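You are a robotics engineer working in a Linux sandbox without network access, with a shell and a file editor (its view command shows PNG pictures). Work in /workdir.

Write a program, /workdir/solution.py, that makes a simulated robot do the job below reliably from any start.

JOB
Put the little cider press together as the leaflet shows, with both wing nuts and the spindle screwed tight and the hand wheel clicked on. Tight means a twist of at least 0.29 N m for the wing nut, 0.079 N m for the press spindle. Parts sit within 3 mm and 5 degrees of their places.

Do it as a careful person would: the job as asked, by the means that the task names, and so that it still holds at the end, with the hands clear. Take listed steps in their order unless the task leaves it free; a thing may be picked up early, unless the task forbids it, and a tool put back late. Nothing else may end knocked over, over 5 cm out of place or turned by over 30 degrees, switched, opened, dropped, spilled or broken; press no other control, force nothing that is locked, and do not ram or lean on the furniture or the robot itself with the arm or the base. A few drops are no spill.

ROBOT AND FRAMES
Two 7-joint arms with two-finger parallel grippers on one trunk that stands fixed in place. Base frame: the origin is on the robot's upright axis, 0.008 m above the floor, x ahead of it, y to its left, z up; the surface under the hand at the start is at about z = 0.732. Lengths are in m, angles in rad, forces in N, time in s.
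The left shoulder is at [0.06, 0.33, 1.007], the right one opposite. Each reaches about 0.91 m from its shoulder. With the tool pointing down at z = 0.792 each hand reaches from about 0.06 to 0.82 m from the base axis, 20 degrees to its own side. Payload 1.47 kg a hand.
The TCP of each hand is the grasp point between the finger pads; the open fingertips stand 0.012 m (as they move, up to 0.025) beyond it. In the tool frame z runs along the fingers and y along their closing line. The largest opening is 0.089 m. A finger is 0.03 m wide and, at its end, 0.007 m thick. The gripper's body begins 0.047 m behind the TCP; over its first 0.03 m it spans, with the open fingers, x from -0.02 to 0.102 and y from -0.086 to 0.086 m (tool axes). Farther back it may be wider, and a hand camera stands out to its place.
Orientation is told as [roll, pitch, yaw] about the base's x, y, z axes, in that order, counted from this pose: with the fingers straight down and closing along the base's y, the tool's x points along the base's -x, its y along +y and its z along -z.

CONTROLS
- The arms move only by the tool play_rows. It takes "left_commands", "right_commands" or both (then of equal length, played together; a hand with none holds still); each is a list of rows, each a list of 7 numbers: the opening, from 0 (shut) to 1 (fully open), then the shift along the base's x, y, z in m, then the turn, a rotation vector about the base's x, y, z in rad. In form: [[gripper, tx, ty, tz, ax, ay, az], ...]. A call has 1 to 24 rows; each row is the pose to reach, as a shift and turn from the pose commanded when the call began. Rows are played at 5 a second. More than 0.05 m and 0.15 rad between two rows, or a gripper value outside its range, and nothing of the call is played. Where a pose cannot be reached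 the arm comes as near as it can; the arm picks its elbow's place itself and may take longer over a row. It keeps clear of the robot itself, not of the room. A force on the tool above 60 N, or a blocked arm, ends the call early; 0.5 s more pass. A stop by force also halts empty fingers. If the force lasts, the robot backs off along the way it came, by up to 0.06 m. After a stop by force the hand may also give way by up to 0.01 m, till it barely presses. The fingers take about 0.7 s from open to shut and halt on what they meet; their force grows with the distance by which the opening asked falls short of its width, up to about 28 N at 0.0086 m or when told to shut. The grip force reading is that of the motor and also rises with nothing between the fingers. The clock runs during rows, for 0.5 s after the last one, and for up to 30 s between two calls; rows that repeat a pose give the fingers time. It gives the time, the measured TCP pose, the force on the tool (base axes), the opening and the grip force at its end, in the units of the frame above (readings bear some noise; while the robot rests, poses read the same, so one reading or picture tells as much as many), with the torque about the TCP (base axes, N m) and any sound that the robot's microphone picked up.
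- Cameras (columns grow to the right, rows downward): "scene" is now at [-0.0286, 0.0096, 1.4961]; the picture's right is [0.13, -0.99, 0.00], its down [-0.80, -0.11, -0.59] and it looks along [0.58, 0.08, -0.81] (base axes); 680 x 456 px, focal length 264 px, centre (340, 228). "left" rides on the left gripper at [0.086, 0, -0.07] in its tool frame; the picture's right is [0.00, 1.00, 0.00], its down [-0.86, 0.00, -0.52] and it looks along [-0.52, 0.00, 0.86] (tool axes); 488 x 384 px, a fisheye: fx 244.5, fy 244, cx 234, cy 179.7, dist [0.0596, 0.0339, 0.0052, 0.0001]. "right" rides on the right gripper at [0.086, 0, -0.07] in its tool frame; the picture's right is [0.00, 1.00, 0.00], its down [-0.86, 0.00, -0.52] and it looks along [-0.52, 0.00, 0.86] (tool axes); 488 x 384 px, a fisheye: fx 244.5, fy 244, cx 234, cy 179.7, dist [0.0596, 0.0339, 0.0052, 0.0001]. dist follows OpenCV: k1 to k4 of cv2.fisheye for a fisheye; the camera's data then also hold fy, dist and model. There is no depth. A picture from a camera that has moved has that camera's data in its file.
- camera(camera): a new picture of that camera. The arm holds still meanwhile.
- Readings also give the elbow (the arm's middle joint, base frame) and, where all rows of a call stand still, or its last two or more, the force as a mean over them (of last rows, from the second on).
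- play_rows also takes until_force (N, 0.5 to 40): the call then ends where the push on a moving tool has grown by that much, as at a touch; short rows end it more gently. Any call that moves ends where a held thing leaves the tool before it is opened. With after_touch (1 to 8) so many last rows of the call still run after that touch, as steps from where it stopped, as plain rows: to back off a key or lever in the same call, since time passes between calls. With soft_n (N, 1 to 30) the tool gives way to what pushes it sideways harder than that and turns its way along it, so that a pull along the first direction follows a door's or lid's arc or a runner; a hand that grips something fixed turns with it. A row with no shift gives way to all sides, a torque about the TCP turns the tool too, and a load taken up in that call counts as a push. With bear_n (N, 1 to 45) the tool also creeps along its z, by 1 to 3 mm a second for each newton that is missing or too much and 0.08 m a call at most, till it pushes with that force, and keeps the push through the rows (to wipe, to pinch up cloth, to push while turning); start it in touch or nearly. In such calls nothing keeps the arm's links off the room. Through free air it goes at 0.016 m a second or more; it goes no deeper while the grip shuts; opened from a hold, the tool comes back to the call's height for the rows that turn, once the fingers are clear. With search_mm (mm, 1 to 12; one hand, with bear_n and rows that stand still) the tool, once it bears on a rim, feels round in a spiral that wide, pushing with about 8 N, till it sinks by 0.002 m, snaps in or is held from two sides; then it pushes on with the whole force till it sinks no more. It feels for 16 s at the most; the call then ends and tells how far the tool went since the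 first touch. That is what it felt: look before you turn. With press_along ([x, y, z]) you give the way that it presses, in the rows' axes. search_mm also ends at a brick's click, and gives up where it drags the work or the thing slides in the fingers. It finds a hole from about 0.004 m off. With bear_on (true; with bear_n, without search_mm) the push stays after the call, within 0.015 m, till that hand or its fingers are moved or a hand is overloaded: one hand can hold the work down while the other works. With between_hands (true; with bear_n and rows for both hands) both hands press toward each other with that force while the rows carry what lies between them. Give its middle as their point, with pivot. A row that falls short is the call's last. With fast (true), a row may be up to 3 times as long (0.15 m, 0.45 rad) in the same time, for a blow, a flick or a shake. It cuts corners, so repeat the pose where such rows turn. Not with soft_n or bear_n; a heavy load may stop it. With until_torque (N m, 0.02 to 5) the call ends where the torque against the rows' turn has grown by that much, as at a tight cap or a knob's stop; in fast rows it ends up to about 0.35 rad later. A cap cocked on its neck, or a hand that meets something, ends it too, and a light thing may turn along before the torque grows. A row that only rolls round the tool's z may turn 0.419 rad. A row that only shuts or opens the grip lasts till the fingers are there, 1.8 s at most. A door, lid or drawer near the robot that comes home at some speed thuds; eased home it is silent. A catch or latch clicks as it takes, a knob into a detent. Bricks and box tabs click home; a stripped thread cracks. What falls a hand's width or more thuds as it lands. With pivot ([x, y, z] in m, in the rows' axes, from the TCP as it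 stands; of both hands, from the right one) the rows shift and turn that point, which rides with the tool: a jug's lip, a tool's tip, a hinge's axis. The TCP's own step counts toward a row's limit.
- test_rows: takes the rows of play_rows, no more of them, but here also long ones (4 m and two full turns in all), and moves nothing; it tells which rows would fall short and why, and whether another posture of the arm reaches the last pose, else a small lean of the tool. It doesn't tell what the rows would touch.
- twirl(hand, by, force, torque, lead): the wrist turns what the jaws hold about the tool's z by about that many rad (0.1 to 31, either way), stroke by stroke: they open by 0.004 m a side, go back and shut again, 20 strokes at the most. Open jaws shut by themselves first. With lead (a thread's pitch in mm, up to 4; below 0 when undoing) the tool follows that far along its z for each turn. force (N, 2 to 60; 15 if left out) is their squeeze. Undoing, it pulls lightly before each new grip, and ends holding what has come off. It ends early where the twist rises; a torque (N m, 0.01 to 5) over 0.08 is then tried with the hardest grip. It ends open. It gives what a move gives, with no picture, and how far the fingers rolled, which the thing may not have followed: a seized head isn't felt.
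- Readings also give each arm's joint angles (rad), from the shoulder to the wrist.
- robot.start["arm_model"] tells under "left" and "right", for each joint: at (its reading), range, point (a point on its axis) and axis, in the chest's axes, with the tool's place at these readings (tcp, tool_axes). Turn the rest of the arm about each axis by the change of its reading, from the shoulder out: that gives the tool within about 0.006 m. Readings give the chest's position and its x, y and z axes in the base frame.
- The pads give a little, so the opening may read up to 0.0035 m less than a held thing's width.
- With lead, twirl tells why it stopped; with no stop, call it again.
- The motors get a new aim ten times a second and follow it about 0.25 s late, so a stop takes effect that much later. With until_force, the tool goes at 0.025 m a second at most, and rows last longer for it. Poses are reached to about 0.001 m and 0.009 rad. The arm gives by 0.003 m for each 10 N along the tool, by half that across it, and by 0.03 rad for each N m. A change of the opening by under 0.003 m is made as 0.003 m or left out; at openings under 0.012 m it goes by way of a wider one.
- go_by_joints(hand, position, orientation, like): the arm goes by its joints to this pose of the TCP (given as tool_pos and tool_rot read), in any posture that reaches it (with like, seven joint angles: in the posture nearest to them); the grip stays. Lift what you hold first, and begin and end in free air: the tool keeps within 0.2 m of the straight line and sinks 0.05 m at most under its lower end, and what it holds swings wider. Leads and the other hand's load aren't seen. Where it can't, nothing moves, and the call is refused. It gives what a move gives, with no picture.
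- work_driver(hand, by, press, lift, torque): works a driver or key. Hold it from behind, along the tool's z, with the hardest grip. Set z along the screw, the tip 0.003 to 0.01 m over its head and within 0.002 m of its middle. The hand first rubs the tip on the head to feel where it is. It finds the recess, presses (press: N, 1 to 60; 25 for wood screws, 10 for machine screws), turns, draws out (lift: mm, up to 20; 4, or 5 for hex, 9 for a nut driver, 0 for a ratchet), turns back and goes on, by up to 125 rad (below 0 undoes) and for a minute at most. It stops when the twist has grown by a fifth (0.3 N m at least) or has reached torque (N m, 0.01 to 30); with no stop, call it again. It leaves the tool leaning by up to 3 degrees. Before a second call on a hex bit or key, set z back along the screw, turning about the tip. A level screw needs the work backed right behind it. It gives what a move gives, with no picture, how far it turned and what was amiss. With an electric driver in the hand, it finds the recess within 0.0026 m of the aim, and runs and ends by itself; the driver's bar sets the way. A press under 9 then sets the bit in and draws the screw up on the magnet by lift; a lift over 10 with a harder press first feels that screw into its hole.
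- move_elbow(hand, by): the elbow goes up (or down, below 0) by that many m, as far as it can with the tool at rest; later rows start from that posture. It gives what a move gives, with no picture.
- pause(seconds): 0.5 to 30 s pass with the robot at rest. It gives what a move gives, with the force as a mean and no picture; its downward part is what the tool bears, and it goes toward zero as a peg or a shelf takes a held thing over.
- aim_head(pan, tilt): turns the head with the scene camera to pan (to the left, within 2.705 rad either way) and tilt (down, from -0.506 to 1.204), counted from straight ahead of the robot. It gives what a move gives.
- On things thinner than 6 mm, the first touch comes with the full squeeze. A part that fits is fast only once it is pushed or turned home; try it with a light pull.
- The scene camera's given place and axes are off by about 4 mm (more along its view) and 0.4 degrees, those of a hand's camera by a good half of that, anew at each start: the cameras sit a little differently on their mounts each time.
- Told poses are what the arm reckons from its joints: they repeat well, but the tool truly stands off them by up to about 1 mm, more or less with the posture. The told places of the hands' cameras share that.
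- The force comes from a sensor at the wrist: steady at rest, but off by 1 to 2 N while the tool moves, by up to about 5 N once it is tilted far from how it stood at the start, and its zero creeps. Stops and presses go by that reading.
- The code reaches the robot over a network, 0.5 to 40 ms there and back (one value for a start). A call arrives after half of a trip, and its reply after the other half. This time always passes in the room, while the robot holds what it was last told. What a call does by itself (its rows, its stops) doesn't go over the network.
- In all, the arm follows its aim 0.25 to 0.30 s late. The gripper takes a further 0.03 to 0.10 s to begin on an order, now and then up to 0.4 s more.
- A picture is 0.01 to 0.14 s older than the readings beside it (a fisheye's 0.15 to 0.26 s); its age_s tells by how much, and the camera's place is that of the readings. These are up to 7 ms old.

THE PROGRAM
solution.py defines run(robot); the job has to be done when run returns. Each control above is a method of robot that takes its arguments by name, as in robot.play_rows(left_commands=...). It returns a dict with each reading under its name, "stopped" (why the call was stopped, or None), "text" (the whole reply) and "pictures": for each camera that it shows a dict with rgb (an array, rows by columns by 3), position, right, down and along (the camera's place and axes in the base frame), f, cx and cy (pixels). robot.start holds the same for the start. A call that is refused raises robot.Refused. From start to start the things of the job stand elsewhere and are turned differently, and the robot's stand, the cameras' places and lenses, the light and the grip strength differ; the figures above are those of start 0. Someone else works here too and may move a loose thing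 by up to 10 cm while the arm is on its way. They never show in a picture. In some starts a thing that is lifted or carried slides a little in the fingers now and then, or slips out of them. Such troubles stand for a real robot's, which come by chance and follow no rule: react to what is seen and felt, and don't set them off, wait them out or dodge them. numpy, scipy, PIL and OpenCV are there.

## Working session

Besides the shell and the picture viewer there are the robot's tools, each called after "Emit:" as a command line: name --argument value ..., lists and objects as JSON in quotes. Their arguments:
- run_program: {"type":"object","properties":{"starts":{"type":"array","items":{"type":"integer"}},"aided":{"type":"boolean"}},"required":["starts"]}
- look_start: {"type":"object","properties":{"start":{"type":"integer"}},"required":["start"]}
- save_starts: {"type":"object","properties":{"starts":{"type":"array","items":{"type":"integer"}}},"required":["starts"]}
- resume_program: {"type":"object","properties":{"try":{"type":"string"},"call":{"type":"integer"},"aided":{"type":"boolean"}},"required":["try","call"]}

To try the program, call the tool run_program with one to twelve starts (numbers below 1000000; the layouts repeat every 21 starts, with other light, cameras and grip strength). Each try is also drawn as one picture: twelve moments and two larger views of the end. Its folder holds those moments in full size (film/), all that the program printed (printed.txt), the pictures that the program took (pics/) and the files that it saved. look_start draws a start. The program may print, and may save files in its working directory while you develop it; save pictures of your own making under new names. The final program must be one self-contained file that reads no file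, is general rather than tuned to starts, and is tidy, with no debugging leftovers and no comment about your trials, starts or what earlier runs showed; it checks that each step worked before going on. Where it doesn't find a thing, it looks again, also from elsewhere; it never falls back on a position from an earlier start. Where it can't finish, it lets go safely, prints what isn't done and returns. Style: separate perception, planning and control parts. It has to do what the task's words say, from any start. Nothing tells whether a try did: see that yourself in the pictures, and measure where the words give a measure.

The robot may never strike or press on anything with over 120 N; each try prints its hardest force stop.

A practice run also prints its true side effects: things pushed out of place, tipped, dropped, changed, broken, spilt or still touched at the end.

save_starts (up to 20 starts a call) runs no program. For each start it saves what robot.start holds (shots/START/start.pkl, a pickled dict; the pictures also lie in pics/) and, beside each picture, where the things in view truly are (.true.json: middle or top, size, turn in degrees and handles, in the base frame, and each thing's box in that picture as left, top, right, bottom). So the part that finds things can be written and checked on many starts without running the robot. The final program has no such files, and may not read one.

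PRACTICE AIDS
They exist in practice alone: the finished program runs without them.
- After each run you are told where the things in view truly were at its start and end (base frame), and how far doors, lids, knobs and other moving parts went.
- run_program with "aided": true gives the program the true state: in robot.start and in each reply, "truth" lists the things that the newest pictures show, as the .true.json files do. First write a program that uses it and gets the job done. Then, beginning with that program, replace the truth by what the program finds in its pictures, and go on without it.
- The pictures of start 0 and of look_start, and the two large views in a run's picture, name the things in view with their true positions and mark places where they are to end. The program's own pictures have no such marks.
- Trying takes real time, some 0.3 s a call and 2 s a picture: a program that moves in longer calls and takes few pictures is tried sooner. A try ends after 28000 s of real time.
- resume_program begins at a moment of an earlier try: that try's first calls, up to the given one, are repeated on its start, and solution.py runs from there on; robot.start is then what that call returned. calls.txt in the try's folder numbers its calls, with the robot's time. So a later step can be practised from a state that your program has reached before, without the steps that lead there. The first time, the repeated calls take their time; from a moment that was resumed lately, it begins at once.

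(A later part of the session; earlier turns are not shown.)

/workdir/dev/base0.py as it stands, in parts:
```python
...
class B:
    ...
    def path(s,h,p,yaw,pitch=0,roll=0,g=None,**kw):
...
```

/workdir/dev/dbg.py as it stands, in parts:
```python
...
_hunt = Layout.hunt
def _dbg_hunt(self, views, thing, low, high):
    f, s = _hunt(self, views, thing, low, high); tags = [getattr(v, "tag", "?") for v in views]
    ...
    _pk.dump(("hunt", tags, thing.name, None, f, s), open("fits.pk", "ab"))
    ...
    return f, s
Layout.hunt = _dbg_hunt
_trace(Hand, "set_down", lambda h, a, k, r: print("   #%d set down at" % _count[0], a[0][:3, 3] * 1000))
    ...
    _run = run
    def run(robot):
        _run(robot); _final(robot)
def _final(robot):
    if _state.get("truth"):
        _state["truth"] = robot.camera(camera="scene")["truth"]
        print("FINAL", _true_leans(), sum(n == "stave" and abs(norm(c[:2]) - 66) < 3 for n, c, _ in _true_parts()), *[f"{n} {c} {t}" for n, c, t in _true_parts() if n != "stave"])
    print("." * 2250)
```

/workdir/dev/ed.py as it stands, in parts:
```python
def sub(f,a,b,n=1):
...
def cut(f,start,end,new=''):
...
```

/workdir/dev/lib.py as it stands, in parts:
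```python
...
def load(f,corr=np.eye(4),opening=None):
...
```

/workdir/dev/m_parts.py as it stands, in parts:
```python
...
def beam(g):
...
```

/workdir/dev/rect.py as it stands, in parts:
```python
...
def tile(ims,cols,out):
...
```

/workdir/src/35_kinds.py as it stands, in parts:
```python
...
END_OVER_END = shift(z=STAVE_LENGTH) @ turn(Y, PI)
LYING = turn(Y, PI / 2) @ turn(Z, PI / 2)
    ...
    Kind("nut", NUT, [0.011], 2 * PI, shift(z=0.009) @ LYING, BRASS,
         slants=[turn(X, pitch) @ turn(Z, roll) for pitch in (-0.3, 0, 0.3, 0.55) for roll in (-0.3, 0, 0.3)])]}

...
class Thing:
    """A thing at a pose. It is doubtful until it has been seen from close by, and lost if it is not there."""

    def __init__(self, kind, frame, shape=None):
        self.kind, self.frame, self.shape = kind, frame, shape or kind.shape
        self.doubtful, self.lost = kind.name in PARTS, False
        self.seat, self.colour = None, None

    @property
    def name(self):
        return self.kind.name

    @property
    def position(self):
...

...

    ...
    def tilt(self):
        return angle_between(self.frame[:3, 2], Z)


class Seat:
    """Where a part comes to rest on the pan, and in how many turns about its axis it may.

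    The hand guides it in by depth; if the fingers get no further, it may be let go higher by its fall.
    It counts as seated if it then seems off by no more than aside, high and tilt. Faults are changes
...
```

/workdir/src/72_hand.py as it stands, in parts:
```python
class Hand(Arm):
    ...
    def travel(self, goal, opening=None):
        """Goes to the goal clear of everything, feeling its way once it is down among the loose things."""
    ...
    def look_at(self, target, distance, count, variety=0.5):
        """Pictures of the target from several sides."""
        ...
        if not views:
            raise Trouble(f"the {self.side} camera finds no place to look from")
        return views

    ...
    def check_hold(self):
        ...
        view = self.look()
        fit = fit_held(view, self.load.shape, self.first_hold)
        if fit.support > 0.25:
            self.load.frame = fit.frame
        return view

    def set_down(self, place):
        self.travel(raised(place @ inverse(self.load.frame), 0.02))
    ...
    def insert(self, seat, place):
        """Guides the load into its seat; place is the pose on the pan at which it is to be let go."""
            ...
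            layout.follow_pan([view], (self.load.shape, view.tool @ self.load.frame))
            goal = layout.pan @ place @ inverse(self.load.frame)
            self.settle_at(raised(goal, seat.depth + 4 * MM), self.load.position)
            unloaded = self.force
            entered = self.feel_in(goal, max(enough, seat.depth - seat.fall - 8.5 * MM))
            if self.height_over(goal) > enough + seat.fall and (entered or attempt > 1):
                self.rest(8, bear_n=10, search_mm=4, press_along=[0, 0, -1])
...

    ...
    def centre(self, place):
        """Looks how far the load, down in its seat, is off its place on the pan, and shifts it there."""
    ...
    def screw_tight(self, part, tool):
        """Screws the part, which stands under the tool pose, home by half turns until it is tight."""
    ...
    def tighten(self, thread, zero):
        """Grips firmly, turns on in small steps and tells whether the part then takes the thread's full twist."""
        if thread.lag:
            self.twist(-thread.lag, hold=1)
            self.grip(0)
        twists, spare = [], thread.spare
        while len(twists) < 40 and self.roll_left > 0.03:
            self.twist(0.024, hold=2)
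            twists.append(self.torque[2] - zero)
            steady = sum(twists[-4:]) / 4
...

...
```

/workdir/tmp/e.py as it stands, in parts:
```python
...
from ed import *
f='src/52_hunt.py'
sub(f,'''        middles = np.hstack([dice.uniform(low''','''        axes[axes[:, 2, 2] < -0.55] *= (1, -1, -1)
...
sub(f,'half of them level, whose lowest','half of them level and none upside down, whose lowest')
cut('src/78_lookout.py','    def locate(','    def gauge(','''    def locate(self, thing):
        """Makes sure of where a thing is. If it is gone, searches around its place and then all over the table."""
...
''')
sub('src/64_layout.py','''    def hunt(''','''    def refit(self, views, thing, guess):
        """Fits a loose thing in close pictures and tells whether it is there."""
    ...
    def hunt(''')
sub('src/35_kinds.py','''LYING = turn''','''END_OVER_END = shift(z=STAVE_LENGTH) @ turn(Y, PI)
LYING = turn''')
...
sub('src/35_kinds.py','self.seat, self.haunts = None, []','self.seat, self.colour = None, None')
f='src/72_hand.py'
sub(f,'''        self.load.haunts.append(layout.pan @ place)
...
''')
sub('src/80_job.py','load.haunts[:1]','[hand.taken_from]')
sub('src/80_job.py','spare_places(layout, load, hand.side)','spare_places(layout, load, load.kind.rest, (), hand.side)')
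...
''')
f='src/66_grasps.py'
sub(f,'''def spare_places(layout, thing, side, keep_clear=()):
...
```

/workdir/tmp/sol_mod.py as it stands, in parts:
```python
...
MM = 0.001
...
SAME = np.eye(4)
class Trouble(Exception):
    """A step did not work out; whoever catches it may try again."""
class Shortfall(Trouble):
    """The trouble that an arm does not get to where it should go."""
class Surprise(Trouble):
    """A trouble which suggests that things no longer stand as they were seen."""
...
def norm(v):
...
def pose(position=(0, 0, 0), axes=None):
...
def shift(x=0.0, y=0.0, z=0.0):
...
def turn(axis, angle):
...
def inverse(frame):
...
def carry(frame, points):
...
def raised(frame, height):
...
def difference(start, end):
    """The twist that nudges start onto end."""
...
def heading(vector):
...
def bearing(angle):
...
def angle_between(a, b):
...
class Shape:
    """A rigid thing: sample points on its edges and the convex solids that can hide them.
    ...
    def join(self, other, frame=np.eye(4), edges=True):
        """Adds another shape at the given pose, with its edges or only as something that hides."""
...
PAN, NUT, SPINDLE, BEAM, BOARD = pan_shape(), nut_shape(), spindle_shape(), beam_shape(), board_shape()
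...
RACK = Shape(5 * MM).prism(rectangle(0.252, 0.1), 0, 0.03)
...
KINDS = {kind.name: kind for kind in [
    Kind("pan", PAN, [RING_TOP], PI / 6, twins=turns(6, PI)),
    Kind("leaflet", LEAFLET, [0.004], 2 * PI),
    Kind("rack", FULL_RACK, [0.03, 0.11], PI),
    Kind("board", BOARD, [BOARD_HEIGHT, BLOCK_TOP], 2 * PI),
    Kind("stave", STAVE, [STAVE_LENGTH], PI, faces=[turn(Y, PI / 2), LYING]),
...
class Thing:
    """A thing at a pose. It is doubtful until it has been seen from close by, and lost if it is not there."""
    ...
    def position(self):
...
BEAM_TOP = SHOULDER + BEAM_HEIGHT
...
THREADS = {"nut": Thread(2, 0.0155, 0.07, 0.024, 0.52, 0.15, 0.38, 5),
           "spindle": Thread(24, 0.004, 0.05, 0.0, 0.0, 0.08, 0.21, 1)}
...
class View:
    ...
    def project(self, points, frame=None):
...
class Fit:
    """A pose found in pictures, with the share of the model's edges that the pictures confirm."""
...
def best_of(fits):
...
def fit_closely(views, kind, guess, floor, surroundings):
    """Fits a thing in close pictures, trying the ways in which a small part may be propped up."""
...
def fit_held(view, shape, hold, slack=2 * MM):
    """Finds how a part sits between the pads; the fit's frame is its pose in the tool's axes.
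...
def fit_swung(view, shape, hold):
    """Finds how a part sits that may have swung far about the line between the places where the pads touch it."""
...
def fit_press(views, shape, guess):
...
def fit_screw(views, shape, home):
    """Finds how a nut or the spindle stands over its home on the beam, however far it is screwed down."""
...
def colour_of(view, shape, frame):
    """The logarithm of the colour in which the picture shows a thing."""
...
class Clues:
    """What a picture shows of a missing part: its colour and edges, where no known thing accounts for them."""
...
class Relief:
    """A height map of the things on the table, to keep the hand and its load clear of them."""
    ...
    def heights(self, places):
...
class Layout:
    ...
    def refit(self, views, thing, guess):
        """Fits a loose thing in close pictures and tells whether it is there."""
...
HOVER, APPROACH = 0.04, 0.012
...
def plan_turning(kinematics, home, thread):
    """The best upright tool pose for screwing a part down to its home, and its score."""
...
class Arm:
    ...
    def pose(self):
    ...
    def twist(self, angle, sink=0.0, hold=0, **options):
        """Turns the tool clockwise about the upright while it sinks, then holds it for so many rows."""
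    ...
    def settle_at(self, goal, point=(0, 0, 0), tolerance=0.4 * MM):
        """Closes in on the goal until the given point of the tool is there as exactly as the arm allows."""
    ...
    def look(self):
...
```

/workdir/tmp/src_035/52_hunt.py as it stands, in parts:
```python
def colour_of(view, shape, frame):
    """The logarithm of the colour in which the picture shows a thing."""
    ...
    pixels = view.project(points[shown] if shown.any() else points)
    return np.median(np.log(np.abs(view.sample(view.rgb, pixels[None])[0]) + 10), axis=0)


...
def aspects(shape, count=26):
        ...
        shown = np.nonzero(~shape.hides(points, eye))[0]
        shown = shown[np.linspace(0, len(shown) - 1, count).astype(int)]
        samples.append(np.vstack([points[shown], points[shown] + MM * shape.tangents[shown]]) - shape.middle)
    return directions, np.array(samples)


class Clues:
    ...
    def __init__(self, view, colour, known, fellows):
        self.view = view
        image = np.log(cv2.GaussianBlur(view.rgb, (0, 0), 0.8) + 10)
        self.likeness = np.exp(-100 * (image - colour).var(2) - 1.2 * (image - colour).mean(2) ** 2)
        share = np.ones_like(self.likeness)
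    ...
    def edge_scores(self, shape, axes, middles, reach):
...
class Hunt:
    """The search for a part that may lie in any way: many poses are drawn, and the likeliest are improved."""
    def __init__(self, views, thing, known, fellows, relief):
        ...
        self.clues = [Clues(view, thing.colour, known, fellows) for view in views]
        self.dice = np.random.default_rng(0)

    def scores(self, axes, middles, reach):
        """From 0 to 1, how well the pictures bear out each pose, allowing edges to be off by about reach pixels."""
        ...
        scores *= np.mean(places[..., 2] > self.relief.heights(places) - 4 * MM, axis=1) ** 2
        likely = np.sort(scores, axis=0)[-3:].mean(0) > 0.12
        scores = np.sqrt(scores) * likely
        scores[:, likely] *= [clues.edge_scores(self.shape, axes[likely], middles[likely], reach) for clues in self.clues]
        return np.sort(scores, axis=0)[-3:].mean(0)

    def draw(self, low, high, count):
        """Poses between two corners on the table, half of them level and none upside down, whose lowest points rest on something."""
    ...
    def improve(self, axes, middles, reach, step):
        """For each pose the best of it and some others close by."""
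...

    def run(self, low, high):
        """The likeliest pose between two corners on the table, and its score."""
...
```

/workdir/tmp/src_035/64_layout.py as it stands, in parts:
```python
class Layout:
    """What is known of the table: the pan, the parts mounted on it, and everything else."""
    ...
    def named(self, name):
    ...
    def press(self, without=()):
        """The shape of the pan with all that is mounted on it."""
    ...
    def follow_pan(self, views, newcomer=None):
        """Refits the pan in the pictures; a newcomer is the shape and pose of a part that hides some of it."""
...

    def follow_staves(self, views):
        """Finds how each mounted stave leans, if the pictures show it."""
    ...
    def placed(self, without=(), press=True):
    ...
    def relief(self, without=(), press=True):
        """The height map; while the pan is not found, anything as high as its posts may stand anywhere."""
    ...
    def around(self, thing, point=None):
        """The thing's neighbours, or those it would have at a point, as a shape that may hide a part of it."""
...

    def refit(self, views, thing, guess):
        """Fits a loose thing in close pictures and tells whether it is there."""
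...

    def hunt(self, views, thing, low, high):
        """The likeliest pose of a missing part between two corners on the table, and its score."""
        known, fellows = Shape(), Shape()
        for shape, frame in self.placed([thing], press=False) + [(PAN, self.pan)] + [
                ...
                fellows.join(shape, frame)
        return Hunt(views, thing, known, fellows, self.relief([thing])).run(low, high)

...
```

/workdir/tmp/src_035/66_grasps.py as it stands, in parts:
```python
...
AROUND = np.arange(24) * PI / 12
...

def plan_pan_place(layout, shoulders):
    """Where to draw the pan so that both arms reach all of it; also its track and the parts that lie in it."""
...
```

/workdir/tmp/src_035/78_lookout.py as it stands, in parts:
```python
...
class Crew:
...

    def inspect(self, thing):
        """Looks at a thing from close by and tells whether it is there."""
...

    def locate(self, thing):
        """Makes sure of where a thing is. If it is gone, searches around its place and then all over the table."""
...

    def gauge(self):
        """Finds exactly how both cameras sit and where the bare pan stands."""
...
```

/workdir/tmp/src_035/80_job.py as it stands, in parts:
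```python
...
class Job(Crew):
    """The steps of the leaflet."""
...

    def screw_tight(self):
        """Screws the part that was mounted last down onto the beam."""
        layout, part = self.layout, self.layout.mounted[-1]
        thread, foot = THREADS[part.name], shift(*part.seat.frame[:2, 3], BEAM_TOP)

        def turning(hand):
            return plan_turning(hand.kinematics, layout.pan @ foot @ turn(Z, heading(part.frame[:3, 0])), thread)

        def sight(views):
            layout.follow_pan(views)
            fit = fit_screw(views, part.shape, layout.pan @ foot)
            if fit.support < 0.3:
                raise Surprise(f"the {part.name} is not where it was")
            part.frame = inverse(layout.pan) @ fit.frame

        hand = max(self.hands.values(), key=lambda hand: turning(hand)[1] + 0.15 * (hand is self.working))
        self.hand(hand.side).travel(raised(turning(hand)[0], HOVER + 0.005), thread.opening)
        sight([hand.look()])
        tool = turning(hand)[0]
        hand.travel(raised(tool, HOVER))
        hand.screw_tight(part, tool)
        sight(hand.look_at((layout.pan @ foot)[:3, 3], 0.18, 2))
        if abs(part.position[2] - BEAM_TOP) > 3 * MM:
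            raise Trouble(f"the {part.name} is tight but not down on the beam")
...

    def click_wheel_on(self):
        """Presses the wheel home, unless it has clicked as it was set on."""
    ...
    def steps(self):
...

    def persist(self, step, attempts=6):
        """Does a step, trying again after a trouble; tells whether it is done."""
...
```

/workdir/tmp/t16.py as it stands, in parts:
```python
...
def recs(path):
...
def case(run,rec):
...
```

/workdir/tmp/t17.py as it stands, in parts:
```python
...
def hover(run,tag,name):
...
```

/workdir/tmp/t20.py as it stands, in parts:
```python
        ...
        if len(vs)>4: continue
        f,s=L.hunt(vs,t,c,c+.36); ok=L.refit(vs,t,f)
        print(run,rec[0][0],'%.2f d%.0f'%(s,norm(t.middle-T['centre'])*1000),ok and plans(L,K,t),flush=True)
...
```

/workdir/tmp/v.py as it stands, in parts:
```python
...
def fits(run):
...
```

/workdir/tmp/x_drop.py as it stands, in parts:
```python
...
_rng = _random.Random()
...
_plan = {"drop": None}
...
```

```bash
cd /workdir && python3 - <<'EOF'
import sys; sys.path.insert(0,'dev')
from ed import *
sub('src/72_hand.py','''        fit = fit_held(view, self.load.shape, self.first_hold)
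        if fit.support > 0.25:
''','''        fit = fit_held(view, self.load.shape, self.first_hold)
        swung = fit_swung(view, self.load.shape, self.first_hold) if fit.support < 0.35 else fit
        if swung.support > max(0.46, fit.support + 0.2):
            self.load.frame = self.first_hold = swung.frame
        elif fit.support > 0.25:
''')
sub('src/72_hand.py','''            goal = layout.pan @ place @ inverse(self.load.frame)
            self.settle_at(raised(goal, seat.depth + 4 * MM), self.load.position)
''','''            goal = layout.pan @ place @ inverse(self.load.frame)
            if norm(difference(self.pose, goal)[3:]) > 0.2:
                raise Trouble(f"the {self.load.name} has turned in the fingers")
            self.settle_at(raised(goal, seat.depth + 4 * MM), self.load.position)
''')
# hunt
cut('src/52_hunt.py','    def run(self, low, high):',None,'''    @staticmethod
    def leaders(middles, scores, count, crowd):
        """The numbers of the best poses, with no more than a crowd of them from any one patch of the table."""
        order = np.argsort(-scores)[:20000]
        patches, ranks = np.floor(middles[order, :2] / 0.06) @ (1, 1000), np.zeros(len(order))
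        for patch in np.unique(patches):
            ranks[patches == patch] = np.arange(np.sum(patches == patch))
        return order[ranks < crowd][:count]

    def run(self, centre, radius):
        """The likeliest poses around a point on the table, each with its score; the best comes first."""
        lots = [self.draw(centre[:2] - radius, centre[:2] + radius, 20000) for _ in range(math.ceil(60 * radius))]
        scores = np.concatenate([self.scores(*lot, 9) for lot in lots])
        axes, middles = (np.concatenate(column) for column in zip(*lots))
        for rounds, count, reach, step in ((2, 600, 9, 3), (3, 300, 9, 3), (4, 150, 5, 2), (5, 80, 3, 1)):
            for _ in range(rounds):
                best = self.leaders(middles, scores, count, count // 3)
                axes, middles, scores = self.improve(axes[best], middles[best], reach, step * MM)
        return [(pose(middles[best], axes[best]) @ pose(-self.shape.middle), scores[best])
                for best in self.leaders(middles, scores, 3, 1)]

''')
cut('src/64_layout.py','    def hunt(self, views','        known, fellows','''    def hunt(self, views, thing, centre, radius):
        """The likeliest poses of a missing part around a point, with their scores; nothing stays on the leaflet."""
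''')
sub('src/64_layout.py','''        return Hunt(views, thing, known, fellows, self.relief([thing])).run(low, high)''',
'''        barred = [(leaflet.shape, raised(leaflet.frame, 1.0)) for leaflet in self.named("leaflet")]
        return Hunt(views, thing, known, fellows, Relief(self.table, self.placed([thing]) + barred)).run(centre, radius)''')
cut('dev/dbg.py','def _dbg_hunt(','Layout.hunt = _dbg','''def _dbg_hunt(self, views, thing, centre, radius):
    F = _hunt(self, views, thing, centre, radius); tags = [getattr(v, "tag", "?") for v in views]
    _pk.dump((tags, (centre[:2] - radius, centre[:2] + radius), thing.name, thing.colour, [self.table, self.pan, [(t.name, t.frame) for t in self.mounted], [(t.name, t.frame) for t in self.things if t is not thing and not t.lost]]), open("finds.pk", "ab"))
    _pk.dump(("hunt", tags, thing.name, None, *F[0]), open("fits.pk", "ab"))
    print("   hunt", thing.name, tags[0], *["%.2f %s t%.0f" % (s, (carry(f, thing.shape.middle) * 1000).round(), np.degrees(angle_between(f[:3, 2], Z))) for f, s in F[:1 if radius < .1 else 3]])
    return F
''')
EOF
cat > tmp/t28.py <<'EOF'
import sys; sys.path.insert(0,'/workdir/tmp'); sys.path.insert(0,'/workdir/dev')
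from t16 import *
def case2(run,rec):
    tags,(lo,hi),name,colour,(table,pan,mounted,things)=rec; L=Layout(); L.table,L.pan=table,pan
    mk=lambda n,f: Thing(KINDS[n],f,RACK if n=='rack' else None)
    L.mounted=[mk(*t) for t in mounted]; L.things=[mk(*t) for t in things]
    t=mk(name,shift(0,0,0)); t.lost=True; t.colour=colour; L.things.append(t)
    return L,t,[lv(f'/workdir/runs/{run}/{n}.pkl') for n in tags],np.add(lo,hi)/2,(hi[0]-lo[0])/2
if __name__=='__main__':
  for a in sys.argv[1:]:
    run,*only=a.split('/')[-1].split(':')
    for rec in recs(f'runs/{run}/finds.pk')[:99 if only else 7]:
        if len(rec[0])>4 or only and rec[0][0] not in only: continue
        L,t,vs,c,r=case2(run,rec); t0=time.time(); F=L.hunt(vs,t,c,r)
        print(run,t.name,rec[0][0],'%.2f'%r,*['%.2f %s fit %.2f |'%(s,(carry(f,t.shape.middle)*1000).round().astype(int),fit_closely(vs,t.kind,f,L.table,L.around(t,f[:3,3])).support) for f,s in F[:1 if r<.1 else 3]],flush=True)
EOF
python3 tmp/t28.py runs/035_*
```

```text
035_start39 hoop v0603l 0.18 0.85 [566 441 751] fit 0.88 | 0.30 [561 418 800] fit 0.22 | 0.25 [537 424 828] fit 0.31 |
035_start39 hoop v0609l 0.03 0.88 [567 441 753] fit 0.86 |
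035_start39 nut v0751r 0.18 0.23 [467   0 941] fit 0.12 | 0.22 [657  29 754] fit 0.16 | 0.21 [467  -1 946] fit 0.21 |
035_start39 nut v0781r 0.18 0.32 [456   1 946] fit 0.52 | 0.26 [455  -1 950] fit 0.57 | 0.22 [517  22 779] fit 0.12 |
035_start39 nut v0811l 0.03 0.54 [457   2 951] fit 0.64 |
035_start47 ram v0420r 0.18 0.60 [ 791 -128  793] fit 0.63 | 0.51 [ 780 -125  798] fit 0.69 | 0.48 [ 790 -118  795] fit 0.68 |
035_start47 ram v0429r 0.03 0.66 [ 791 -128  792] fit 0.63 |
035_start49 nut v0523r 0.18 0.49 [ 790 -184  749] fit 0.51 | 0.39 [ 793 -178  755] fit 0.24 | 0.28 [ 780 -182  748] fit 0.25 |
035_start49 nut v0535r 0.03 0.58 [ 790 -182  749] fit 0.55 |
035_start49 nut v0582r 0.18 0.36 [ 419 -331  750] fit 0.50 | 0.33 [ 423 -330  756] fit 0.26 | 0.00 [ 578 -196  750] fit 0.30 |
035_start49 nut v0622r 0.03 0.33 [ 417 -329  750] fit 0.61 |
035_start50 ram v0432r 0.18 0.64 [ 674 -261  802] fit 0.66 | 0.43 [ 658 -259  794] fit 0.68 | 0.31 [ 662 -238  806] fit 0.37 |
035_start50 ram v0439r 0.03 0.60 [ 674 -261  805] fit 0.59 |
035_start50 spindle v0778r 0.18 0.30 [ 357 -451  762] fit 0.30 | 0.30 [ 363 -440  770] fit 0.22 | 0.17 [ 409 -370  775] fit 0.08 |
035_start50 spindle v0809r 0.03 0.15 [787 -22 759] fit 0.21 |
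035_start50 spindle v0822r 0.18 0.30 [ 366 -449  769] fit 0.26 | 0.27 [ 359 -449  767] fit 0.34 | 0.17 [ 596 -187  792] fit 0.12 |
035_start52 stave v0353l 0.18 0.60 [589 201 784] fit 0.69 | 0.22 [610 191 784] fit 0.28 | 0.13 [537  83 913] fit 0.14 |
035_start52 stave v0360l 0.03 0.67 [591 202 783] fit 0.56 |
```

```bash
cd /workdir && grep -n "slant" src/50_search.py; python3 - <<'EOF'
import sys; sys.path.insert(0,'/workdir/tmp'); sys.path.insert(0,'/workdir/dev')
from t28 import *
ims=[]
for run,tag in (('035_start39','v0751r'),('035_start49','v0622r')):
    rec=[r for r in recs(f'runs/{run}/finds.pk') if r[0][0]==tag][0]; L,t,vs,c,r=case2(run,rec)
    fr=[f for f in fits(run) if f[0]=='fit_closely' and f[1][0]>=tag][0][4]; print(t.colour)
    for v in vs:
        print('  ',colour_of(v,NUT,fr)-t.colour); u=tuple(map(float,v.project(carry(fr,NUT.middle))))
        cl=Clues(v,t.colour,Shape().join(PAN,L.pan),Shape())
        ims.append(cv2.resize(np.vstack([cv2.getRectSubPix(v.d['rgb'][...,::-1].copy(),(90,90),u),cv2.getRectSubPix(np.dstack([(cl.likeness*255).astype(np.uint8)]*3),(90,90),u)]),None,fx=1.7,fy=1.7))
tile(ims,6,'/workdir/tmp/a.png')
EOF
```

```text
116:            guesses += [raised(level @ twin @ slant, lift)
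117:                        for twin in kind.twins for slant in kind.slants for lift in (0, BOARD_HEIGHT)]
[4.94 4.52 3.7 ]
   [-0.3  -0.88 -0.62]
   [-0.2  -0.93 -0.6 ]
   [-0.7  -1.13 -0.9 ]
[4.29 4.03 2.4 ]
   [0.48 0.55 0.73]
   [0.54 0.61 0.9 ]
   [0.16 0.27 0.5 ]
```

View /workdir/tmp/a.png

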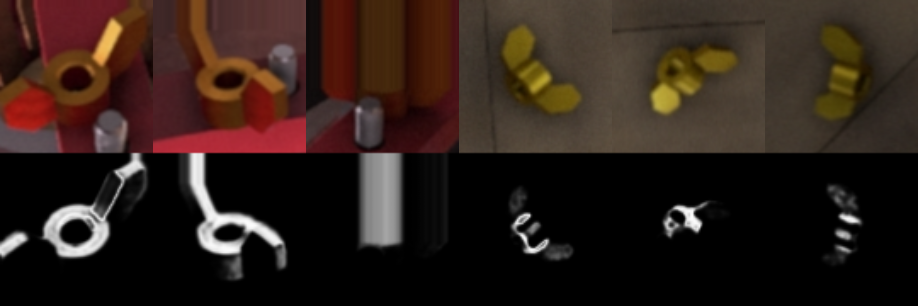

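```bash
cd /workdir && python3 - <<'EOF'
import sys; sys.path.insert(0,'dev')
from ed import *
sub('src/52_hunt.py','pixels[None])[0]) + 10)','pixels[None])[0]) + MURK)')
sub('src/52_hunt.py','0.8) + 10)','0.8) + MURK)')
sub('src/52_hunt.py','def colour_of(','MURK = 24\n\n\ndef colour_of(')
sub('src/52_hunt.py','np.exp(-100 * (image - colour).var(2) - 1.2 *','np.exp(-120 * (image - colour).var(2) - 1.4 *')
sub('src/35_kinds.py','''for roll in (-0.3, 0, 0.3)])]}''','''for roll in (-0.3, 0, 0.3)],
         faces=[SAME, LYING @ turn(X, 0.55)])]}''')
cut('src/78_lookout.py','    def locate(self, thing):','    def gauge(self):','''    def examine(self, thing, point):
        """Looks from close by whether a missing part lies at the point, in whatever way."""
        views = self.look_at(point, thing.kind.distance, 3)
        return any(score > 0.25 and self.layout.refit(views, thing, frame)
                   for frame, score in self.layout.hunt(views, thing, point, 0.03))

    def locate(self, thing):
        """Makes sure of where a thing is. If it is gone, searches around its place and then all over the table."""
        if not thing.lost and (not thing.doubtful or self.inspect(thing)):
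            return
        examined = []
        for centre in search_points(self.layout, thing.middle):
            with contextlib.suppress(Shortfall):
                for frame, score in self.layout.hunt(self.look_at(centre, 0.28, 3), thing, centre, 0.18):
                    middle = carry(frame, thing.shape.middle)
                    if score > 0.2 and all(norm(middle - other) > 0.04 for other in examined):
                        examined.append(middle)
                        if self.examine(thing, middle):
                            return
        raise Trouble(f"the {thing.name} is not to be found")

''')
sub('src/72_hand.py','raise Trouble(f"the {self.side} camera finds no place','raise Shortfall(f"the {self.side} camera finds no place')
sub('src/66_grasps.py','def plan_pan_place(','''def search_points(layout, last):
    """Where to look for a part that was last at a point: on whatever stands there, and then farther and farther off."""
    low = layout.table + 0.03
    top = layout.relief().heights(last + [0.02 * bearing(angle) for angle in AROUND]).max()
    grid = [np.array([x, y, low]) for x in (0.34, 0.56, 0.78) for y in (-0.44, -0.2, 0.04, 0.28, 0.52)]
    below = [np.array([*last[:2], height]) for height in ([top, low] if low + 0.07 < top < last[2] + 0.02 else [low])]
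    return below + sorted(grid, key=lambda point: norm(point - last))


def plan_pan_place(''')
sub('tmp/t20.py','f,s=L.hunt(vs,t,c,c+.36)','f,s=L.hunt(vs,t,c+.18,.18)[0]')
EOF
python3 - <<'EOF'
import sys; sys.path.insert(0,'/workdir/tmp'); sys.path.insert(0,'/workdir/dev')
from t17 import *
print((LYING @ turn(X, 0.55))[:3,2])
for run in sorted(glob.glob('/workdir/runs/034_*')):
    run=run.split('/')[-1]
    for rec in recs(f'/workdir/runs/{run}/finds.pk'):
        L,t,vs,c,T=case(run,rec); hv,fr=hover(run,rec[0][0],t.name); t.colour=colour_of(hv,t.shape,fr)
        if len(vs)>4: continue
        print(run,*['%.2f d%.0f |'%(s,norm(carry(f,t.shape.middle)-T['centre'])*1000) for f,s in L.hunt(vs,t,c+.18,.18)],flush=True)
EOF
python3 tmp/t28.py runs/035_*
```

```text
[ 0.85 -0.   -0.52]
034_start35 0.73 d3 | 0.69 d12 | 0.65 d13 |
034_start35 0.88 d2 | 0.54 d7 | 0.32 d34 |
034_start35 0.73 d2 | 0.49 d10 | 0.38 d45 |
034_start37 0.26 d9 | 0.24 d42 | 0.23 d36 |
034_start40 0.61 d4 | 0.50 d27 | 0.39 d44 |
034_start42 0.66 d2 | 0.42 d20 | 0.39 d28 |
034_start43 0.57 d2 | 0.38 d14 | 0.35 d49 |
034_start45 0.66 d6 | 0.38 d36 | 0.34 d101 |
034_start45 0.41 d242 | 0.39 d339 | 0.39 d372 |
035_start39 hoop v0603l 0.18 0.83 [566 441 752] fit 0.82 | 0.24 [533 412 814] fit 0.27 | 0.24 [536 422 801] fit 0.24 |
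035_start39 hoop v0609l 0.03 0.85 [567 440 751] fit 0.82 |
035_start39 nut v0751r 0.18 0.14 [653  33 748] fit 0.18 | 0.13 [453  -2 949] fit 0.65 | 0.12 [469  11 953] fit 0.18 |
035_start39 nut v0781r 0.18 0.23 [457   1 949] fit 0.57 | 0.19 [455  -1 945] fit 0.57 | 0.17 [ 624 -141  759] fit 0.22 |
035_start39 nut v0811l 0.03 0.37 [458   2 952] fit 0.64 |
035_start47 ram v0420r 0.18 0.56 [ 790 -128  793] fit 0.64 | 0.46 [ 780 -135  799] fit 0.67 | 0.43 [ 796 -120  792] fit 0.68 |
035_start47 ram v0429r 0.03 0.62 [ 791 -128  792] fit 0.63 |
035_start49 nut v0523r 0.18 0.00 [ 788 -375  750] fit 0.03 | 0.00 [745 -97 753] fit 0.10 | 0.00 [667 -65 753] fit 0.06 |
035_start49 nut v0535r 0.03 0.00 [ 789 -209  750] fit 0.11 |
035_start49 nut v0582r 0.18 0.00 [ 448 -456  750] fit 0.17 | 0.00 [ 405 -178  753] fit 0.03 | 0.00 [ 328 -146  753] fit 0.13 |
035_start49 nut v0622r 0.03 0.00 [ 418 -357  750] fit 0.11 |
035_start50 ram v0432r 0.18 0.58 [ 674 -260  804] fit 0.69 | 0.41 [ 659 -254  800] fit 0.68 | 0.31 [ 664 -237  799] fit 0.59 |
035_start50 ram v0439r 0.03 0.57 [ 675 -261  805] fit 0.69 |
035_start50 spindle v0778r 0.18 0.28 [ 362 -448  760] fit 0.20 | 0.28 [ 352 -448  758] fit 0.45 | 0.22 [ 573 -158  783] fit 0.16 |
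035_start50 spindle v0809r 0.03 0.18 [784 -27 763] fit 0.21 |
035_start50 spindle v0822r 0.18 0.30 [ 364 -448  762] fit 0.25 | 0.23 [ 482 -168  770] fit 0.17 | 0.23 [ 480 -167  767] fit 0.17 |
035_start52 stave v0353l 0.18 0.48 [589 200 784] fit 0.56 | 0.18 [603 195 779] fit 0.26 | 0.13 [455 -23 796] fit 0.21 |
035_start52 stave v0360l 0.03 0.54 [591 202 784] fit 0.56 |
```

```bash
cd /workdir && sed -i "s/t.colour=colour; /t.colour=np.log(np.exp(colour)+MURK-10) if run<'036' else colour; /" tmp/t28.py && python3 tmp/t28.py runs/035_start{39,49,50,52} | grep -v "hoop\|ram"; python3 - <<'EOF'
import sys; sys.path.insert(0,'/workdir/tmp'); sys.path.insert(0,'/workdir/dev')
from t17 import *
run='034_start45'; rec=[r for r in recs(f'/workdir/runs/{run}/finds.pk') if r[0][0]=='v0169l'][0]
L,t,vs,c,T=case(run,rec); hv,fr=hover(run,rec[0][0],t.name); t.colour=colour_of(hv,t.shape,fr); print(T,c+.18)
ims=[]
for f,s in L.hunt(vs,t,c+.18,.18):
    g=fit_closely(vs,t.kind,f,L.table,L.around(t,f[:3,3])); print(s,carry(f,t.shape.middle),f[:3,2],g.support); ims.append(draw(vs[0],t.shape,f,300,40))
tile(ims,3,'/workdir/tmp/a.png')
EOF
```

```text
035_start39 nut v0751r 0.18 0.24 [456   1 947] fit 0.66 | 0.23 [454  -1 950] fit 0.24 | 0.22 [663  31 748] fit 0.18 |
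035_start39 nut v0781r 0.18 0.35 [457   1 947] fit 0.57 | 0.31 [454   0 952] fit 0.57 | 0.23 [622 -81 769] fit 0.20 |
035_start39 nut v0811l 0.03 0.54 [457   2 951] fit 0.65 |
035_start49 nut v0523r 0.18 0.54 [ 790 -183  749] fit 0.52 | 0.38 [ 797 -178  755] fit 0.24 | 0.28 [ 780 -180  747] fit 0.25 |
035_start49 nut v0535r 0.03 0.66 [ 791 -182  749] fit 0.55 |
035_start49 nut v0582r 0.18 0.52 [ 417 -329  750] fit 0.50 | 0.44 [ 422 -331  753] fit 0.25 | 0.00 [ 582 -476  749] fit 0.08 |
035_start49 nut v0622r 0.03 0.61 [ 418 -329  749] fit 0.61 |
035_start50 spindle v0778r 0.18 0.30 [ 359 -452  760] fit 0.28 | 0.30 [ 363 -443  769] fit 0.28 | 0.19 [ 570 -154  774] fit 0.18 |
035_start50 spindle v0809r 0.03 0.15 [786 -46 757] fit 0.19 |
035_start50 spindle v0822r 0.18 0.30 [ 353 -446  764] fit 0.41 | 0.29 [ 368 -444  772] fit 0.41 | 0.20 [ 571 -152  774] fit 0.21 |
035_start52 stave v0353l 0.18 0.58 [590 200 783] fit 0.60 | 0.14 [542  83 918] fit 0.16 | 0.14 [541  36 823] fit 0.24 |
035_start52 stave v0360l 0.03 0.67 [591 202 783] fit 0.56 |
{'name': 'oak stave', 'centre': [0.604, 0.121, 0.75], 'size': [0.01, 0.026, 0.1], 'yaw': -127.0, 'tilt': 90, 'foot_top_z': [0.745, 0.755]} [0.72 0.34]
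0.40512177 [0.62 0.36 0.78] [-0.05  1.    0.04] 0.41239379955666816
0.3923229 [0.52 0.45 0.78] [0.29 0.8  0.53] 0.359703574382568
0.39163765 [0.61 0.49 0.77] [-0.14  0.97 -0.2 ] 0.4220108022668692
```

View /workdir/tmp/a.png

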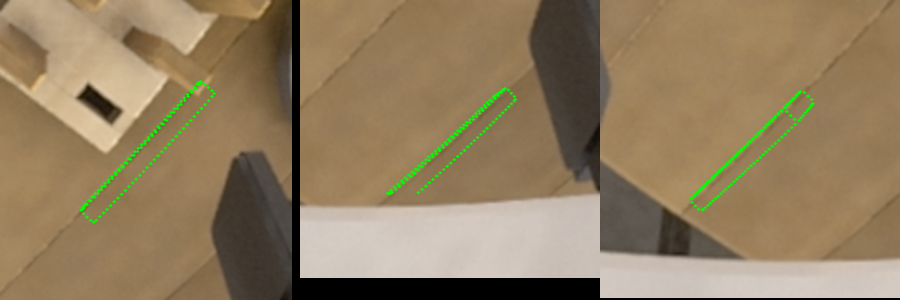

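```bash
cd /workdir && python3 - <<'EOF'
import sys; sys.path.insert(0,'dev')
from ed import *
sub('src/52_hunt.py','''        shown = shown[np.linspace(0, len(shown) - 1, count).astype(int)]
''','''        rarity = np.cumsum(np.sum(np.abs(shape.tangents[shown] @ shape.tangents[shown].T) > 0.9, axis=1) ** -0.5)
        shown = shown[np.searchsorted(rarity, (np.arange(count) + 0.5) / count * rarity[-1])]
''')
sub('src/52_hunt.py','''        scores[:, likely] *= [clues.edge_scores(self.shape, axes[likely], middles[likely], reach) for clues in self.clues]
        return np.sort(scores, axis=0)[-3:].mean(0)
''','''        axes, middles = axes[likely], middles[likely]
        scores[:, likely] *= [clues.edge_scores(self.shape, axes, middles, reach) for clues in self.clues]
        scores[:, likely] *= np.clip(1.4 - 50 * self.hover(axes, middles), 0.3, 1)
        return scores.mean(0)

    def hover(self, axes, middles):
        """How far each pose is over whatever could bear it."""
        places = self.rim @ axes.transpose(0, 2, 1) + middles[:, None]
        return (places[..., 2] - self.relief.heights(places)).min(1)
''')
sub('src/52_hunt.py','likely = np.sort(scores, axis=0)[-3:].mean(0) > 0.12','likely = scores.mean(0) > 0.1')
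sub('src/52_hunt.py','''        self.dice = np.random.default_rng(0)
''','''        self.dice = np.random.default_rng(0)
        self.rim = self.dice.choice(self.shape.skin, 40, replace=False) - self.shape.middle
''')
cut('src/64_layout.py','    def refit(self, views','    def hunt(self','''    def fit_loose(self, views, thing, guess):
        return fit_closely(views, thing.kind, guess, self.table, self.around(thing, guess[:3, 3]))

''')
sub('src/35_kinds.py','''        return angle_between(self.frame[:3, 2], Z)

''','''        return angle_between(self.frame[:3, 2], Z)

    def seen_at(self, frame):
        self.frame = frame @ END_OVER_END if self.name == "stave" and frame[2, 2] < 0 else frame
        self.doubtful = self.lost = False

''')
sub('src/35_kinds.py','self.seat, self.colour = None, None','self.seat, self.colour, self.finds = None, None, []')
sub('src/35_kinds.py','''and lost if it is not there."""''','''and lost if it is not there.

    Its finds are the points at which searches for it have ended.
    """''')
cut('src/78_lookout.py','    def inspect(self, thing):','    def gauge(self):','''    def examine(self, thing, point):
        """Looks from close by whether a missing part lies at the point in any way; returns the best fit there."""
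        views = self.look_at(point, thing.kind.distance, 3)
        frame, score = self.layout.hunt(views, thing, point, 0.03)[0]
        fit = self.layout.fit_loose(views, thing, frame)
        fit.score = min(score, 1.3 * fit.support) - 0.06 * sum(norm(point - find) < 0.03 for find in thing.finds)
        return fit

    def search_for(self, thing):
        """Searches around a part's last place and then all over the table, the longer the less choosy."""
        examined, best = [], Fit(thing.frame, 0.0, 0)
        for number, centre in enumerate(search_points(self.layout, thing.middle)):
            with contextlib.suppress(Shortfall):
                for frame, score in self.layout.hunt(self.look_at(centre, 0.28, 3), thing, centre, 0.18):
                    middle = carry(frame, thing.shape.middle)
                    if score > max(0.2, 0.7 * best.score) and all(norm(middle - other) > 0.04 for other in examined):
                        examined.append(middle)
                        best = max(best, self.examine(thing, middle), key=lambda fit: fit.score)
                    if best.score > 0.48 - 0.016 * number:
                        thing.finds.append(carry(best.frame, thing.shape.middle))
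                        return best.frame
        thing.finds.clear()
        raise Trouble(f"the {thing.name} is not to be found")

    def locate(self, thing):
        """Makes sure of where a part is."""
        if thing.doubtful and not thing.lost:
            fit = self.layout.fit_loose(self.look_at(thing.middle, thing.kind.distance, 2), thing, thing.frame)
            if fit.support >= 0.3:
                thing.seen_at(fit.frame)
        if thing.doubtful or thing.lost:
            thing.lost = True
            thing.seen_at(self.search_for(thing))

''')
EOF
grep -n "refit\|inspect" src/*.py; cat > tmp/t29.py <<'EOF'
import sys; sys.path.insert(0,'/workdir/tmp'); sys.path.insert(0,'/workdir/dev')
from t17 import *
for run in sorted(glob.glob('/workdir/runs/034_*')):
    run=run.split('/')[-1]
    for rec in recs(f'/workdir/runs/{run}/finds.pk'):
        L,t,vs,c,T=case(run,rec); hv,fr=hover(run,rec[0][0],t.name); t.colour=colour_of(hv,t.shape,fr)
        if len(vs)>4: continue
        t0=time.time(); print(run,*['%.2f d%.0f |'%(s,norm(carry(f,t.shape.middle)-T['centre'])*1000) for f,s in L.hunt(vs,t,c+.18,.18)],'%.0fs'%(time.time()-t0),flush=True)
EOF
python3 tmp/t29.py; python3 tmp/t28.py runs/035_start{39,49,50,52} | cut -c1-110
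```

```text
034_start35 0.68 d3 | 0.65 d8 | 0.61 d15 | 3s
034_start35 0.85 d0 | 0.56 d7 | 0.31 d54 | 3s
034_start35 0.69 d3 | 0.44 d12 | 0.38 d39 | 3s
034_start37 0.27 d2 | 0.23 d25 | 0.20 d157 | 6s
034_start40 0.59 d4 | 0.46 d33 | 0.40 d42 | 5s
034_start42 0.64 d2 | 0.38 d17 | 0.35 d30 | 3s
034_start43 0.50 d2 | 0.39 d41 | 0.31 d245 | 6s
034_start45 0.62 d2 | 0.38 d12 | 0.35 d29 | 5s
034_start45 0.39 d257 | 0.39 d345 | 0.35 d182 | 6s
035_start39 hoop v0603l 0.18 0.84 [566 441 752] fit 0.88 | 0.27 [567 418 803] fit 0.18 | 0.23 [597 498 805] fi
035_start39 hoop v0609l 0.03 0.86 [567 440 753] fit 0.86 |
035_start39 nut v0751r 0.18 0.25 [457   1 946] fit 0.65 | 0.23 [456  -1 949] fit 0.65 | 0.22 [661  32 758] fit
035_start39 nut v0781r 0.18 0.35 [456   1 949] fit 0.57 | 0.29 [455   0 951] fit 0.57 | 0.24 [522  14 777] fit
035_start39 nut v0811l 0.03 0.54 [456   2 949] fit 0.65 |
035_start49 nut v0523r 0.18 0.55 [ 791 -182  747] fit 0.52 | 0.40 [ 792 -180  745] fit 0.52 | 0.32 [ 780 -190 
035_start49 nut v0535r 0.03 0.65 [ 790 -183  749] fit 0.55 |
035_start49 nut v0582r 0.18 0.51 [ 418 -329  749] fit 0.50 | 0.44 [ 423 -330  754] fit 0.25 | 0.00 [ 341 -223 
035_start49 nut v0622r 0.03 0.60 [ 417 -329  749] fit 0.61 |
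035_start50 ram v0432r 0.18 0.65 [ 674 -261  803] fit 0.65 | 0.43 [ 659 -251  794] fit 0.69 | 0.33 [ 664 -240 
035_start50 ram v0439r 0.03 0.60 [ 675 -261  802] fit 0.69 |
035_start50 spindle v0778r 0.18 0.31 [ 360 -440  768] fit 0.22 | 0.30 [ 361 -448  765] fit 0.21 | 0.19 [ 502 -
035_start50 spindle v0809r 0.03 0.13 [776 -47 751] fit 0.18 |
035_start50 spindle v0822r 0.18 0.31 [ 363 -443  769] fit 0.24 | 0.28 [ 353 -442  769] fit 0.41 | 0.19 [ 587 -
035_start52 stave v0353l 0.18 0.61 [590 201 786] fit 0.69 | 0.24 [602 184 790] fit 0.25 | 0.14 [528  54 797] f
035_start52 stave v0360l 0.03 0.67 [591 202 782] fit 0.56 |
```

```bash
cd /workdir && python3 - <<'EOF'
import sys; sys.path.insert(0,'dev')
from ed import *
cut('src/80_job.py','    def screw_tight(self):','    def click_wheel_on(self):','''    def screw_tight(self):
        """Screws the part that was mounted last down onto the beam."""
        layout, part = self.layout, self.layout.mounted[-1]
        thread, foot = THREADS[part.name], shift(*part.seat.frame[:2, 3], BEAM_TOP)

        def turning(hand):
            return plan_turning(hand.kinematics, layout.pan @ foot @ turn(Z, heading(part.frame[:3, 0])), thread)

        if part is not self.unconfirmed:
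            hand = max(self.hands.values(), key=lambda hand: turning(hand)[1] + 0.15 * (hand is self.working))
            self.hand(hand.side).travel(raised(turning(hand)[0], HOVER + 0.005), thread.opening)
            layout.follow_screw([hand.look()], part, foot)
            tool = turning(hand)[0]
            hand.travel(raised(tool, HOVER))
            hand.screw_tight(part, tool)
            self.unconfirmed = part
        layout.follow_screw(self.working.look_at((layout.pan @ foot)[:3, 3], 0.18, 2), part, foot)
        self.unconfirmed = None
        if part.position[2] > BEAM_TOP + 2.5 * MM:
            raise Trouble(f"the {part.name} is tight but not down on the beam")
        part.frame = foot @ turn(Z, heading(part.frame[:3, 0]))

''')
sub('src/64_layout.py','    def follow_staves(self, views):','''    def follow_screw(self, views, part, foot):
        """Refits a nut or the spindle over its foot on the beam, and the pan, which may have turned along with it."""
        shape = self.press()
        if fit_press(views, shape, self.pan).support < 0.35:
            self.pan = best_of(fit_press(views, shape, self.pan @ foot @ turn(Z, -angle) @ inverse(foot))
                               for angle in np.arange(0, 0.4, 0.03)).frame
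        self.follow_pan(views)
        fit = fit_screw(views, part.shape, self.pan @ foot)
        if fit.support < 0.3:
            raise Surprise(f"the {part.name} is not where it was")
        part.frame = inverse(self.pan) @ fit.frame

    def follow_staves(self, views):''')
sub('src/72_hand.py','''            self.twist(0.024, hold=2)
''','''            self.twist(0.024, hold=2, **({"bear_n": 8} if sum(twists) > 8 * thread.twist else {}))
''')
sub('src/72_hand.py','''        """Grips firmly, turns on in small steps and tells whether the part then takes the thread's full twist."""''',
'''        """Grips firmly, turns on in small steps and tells whether the part then takes the thread's full twist.

        If the twist stalls, the press may be turning on the table, and the hand bears down to stop that.
        """''')
EOF
cat dev/resume.py; ls runs/035_start49/state* | tail -9 | tr '\n' ' '
```

```text
def restore(robot, path):
    s = _pk.load(open('/workdir/' + path, 'rb')); st = int(path.split('start')[1].split('/')[0]) % 21
    base = _pk.load(open('/workdir/shots/%d/start.pkl' % min(st, 19), 'rb'))
    robot.start = {**base, **s.get('start', {})}; job = Job(robot); L = job.layout
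    L.table, L.pan = s['layout'][:2]
    def mk(n, f, *flags):
        t = Thing(KINDS[n], f, RACK if n == 'rack' else None)
        if flags: t.doubtful, t.lost = flags
        return t
    L.mounted = [mk(*t) for t in s['layout'][2]]; L.things = [mk(*t) for t in s['layout'][3]]
    for p in L.mounted: p.seat = min((s for s in SEATS if s.name == p.name), key=lambda s: norm(s.frame[:3, 3] - p.position))
    for side, h in job.hands.items(): h.correction, h.asked = s['hands'][side]
    job.hands['left'].call('pause', seconds=.5)
    return job
def go_on(robot, path, stop=None):
    job = restore(robot, path); steps = list(job.steps()); label = _pk.load(open('/workdir/' + path, 'rb'))['label']
    n = len(job.layout.mounted); i = 0
    while n: n -= steps[i][0].startswith('mounting'); i += 1
    while steps[i][0] != label: i += 1
    for l, s in steps[i:]:
        if stop and stop in l: break
        if not job.persist(s): print('Not done', l); break
    job.persist(job.withdraw); _final(robot)
runs/035_start49/state0579.pk runs/035_start49/state0672.pk runs/035_start49/state0750.pk runs/035_start49/state0794.pk runs/035_start49/state0879.pk runs/035_start49/state0929.pk runs/035_start49/state0976.pk runs/035_start49/state1020.pk runs/035_start49/state1149.pk 
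```

```bash
cd /workdir && python3 - <<'EOF'
import sys; sys.path.insert(0,'dev')
from ed import *
sub('src/72_hand.py','''            self.twist(0.024, hold=2, **({"bear_n": 8} if sum(twists) > 8 * thread.twist else {}))
''','''            stalled = sum(twists[:len(twists) + spare - thread.spare]) > 7 * thread.twist
            self.twist(0.024, hold=2, **({"bear_n": 8} if stalled else {}))
''')
sub('src/80_job.py','attempts=6','attempts=10')
cut('tmp/x_drop.py','def run(robot):',None,'''def run(robot):
    _rng.seed(int(abs(robot.start["right_tool_pos"][0]) * 1e4 + robot.start["pictures"]["scene"]["rgb"].sum()))
    job = Job(robot); steps = list(job.steps())
    for label, step in steps:
        if label.startswith("mounting") and _rng.random() < DROPS.get(label.split()[-1], 0): _plan["drop"] = _rng.uniform(0.05, 1)
        if STOP in label: break
        if not job.persist(step, 5): print("FAILED", label); break
    job.persist(job.withdraw); _final(robot)
''')
EOF
cat > tmp/x.py <<'EOF'
SKIP=('stave','hoop','ram','plate'); DROPS=dict(beam=.4,nut=.5,spindle=.6,wheel=.6); STOP='zzz'
EOF
python3 dev/build.py dev/dbg.py tmp/x_drop.py tmp/x.py
```

```text
(no output)
```

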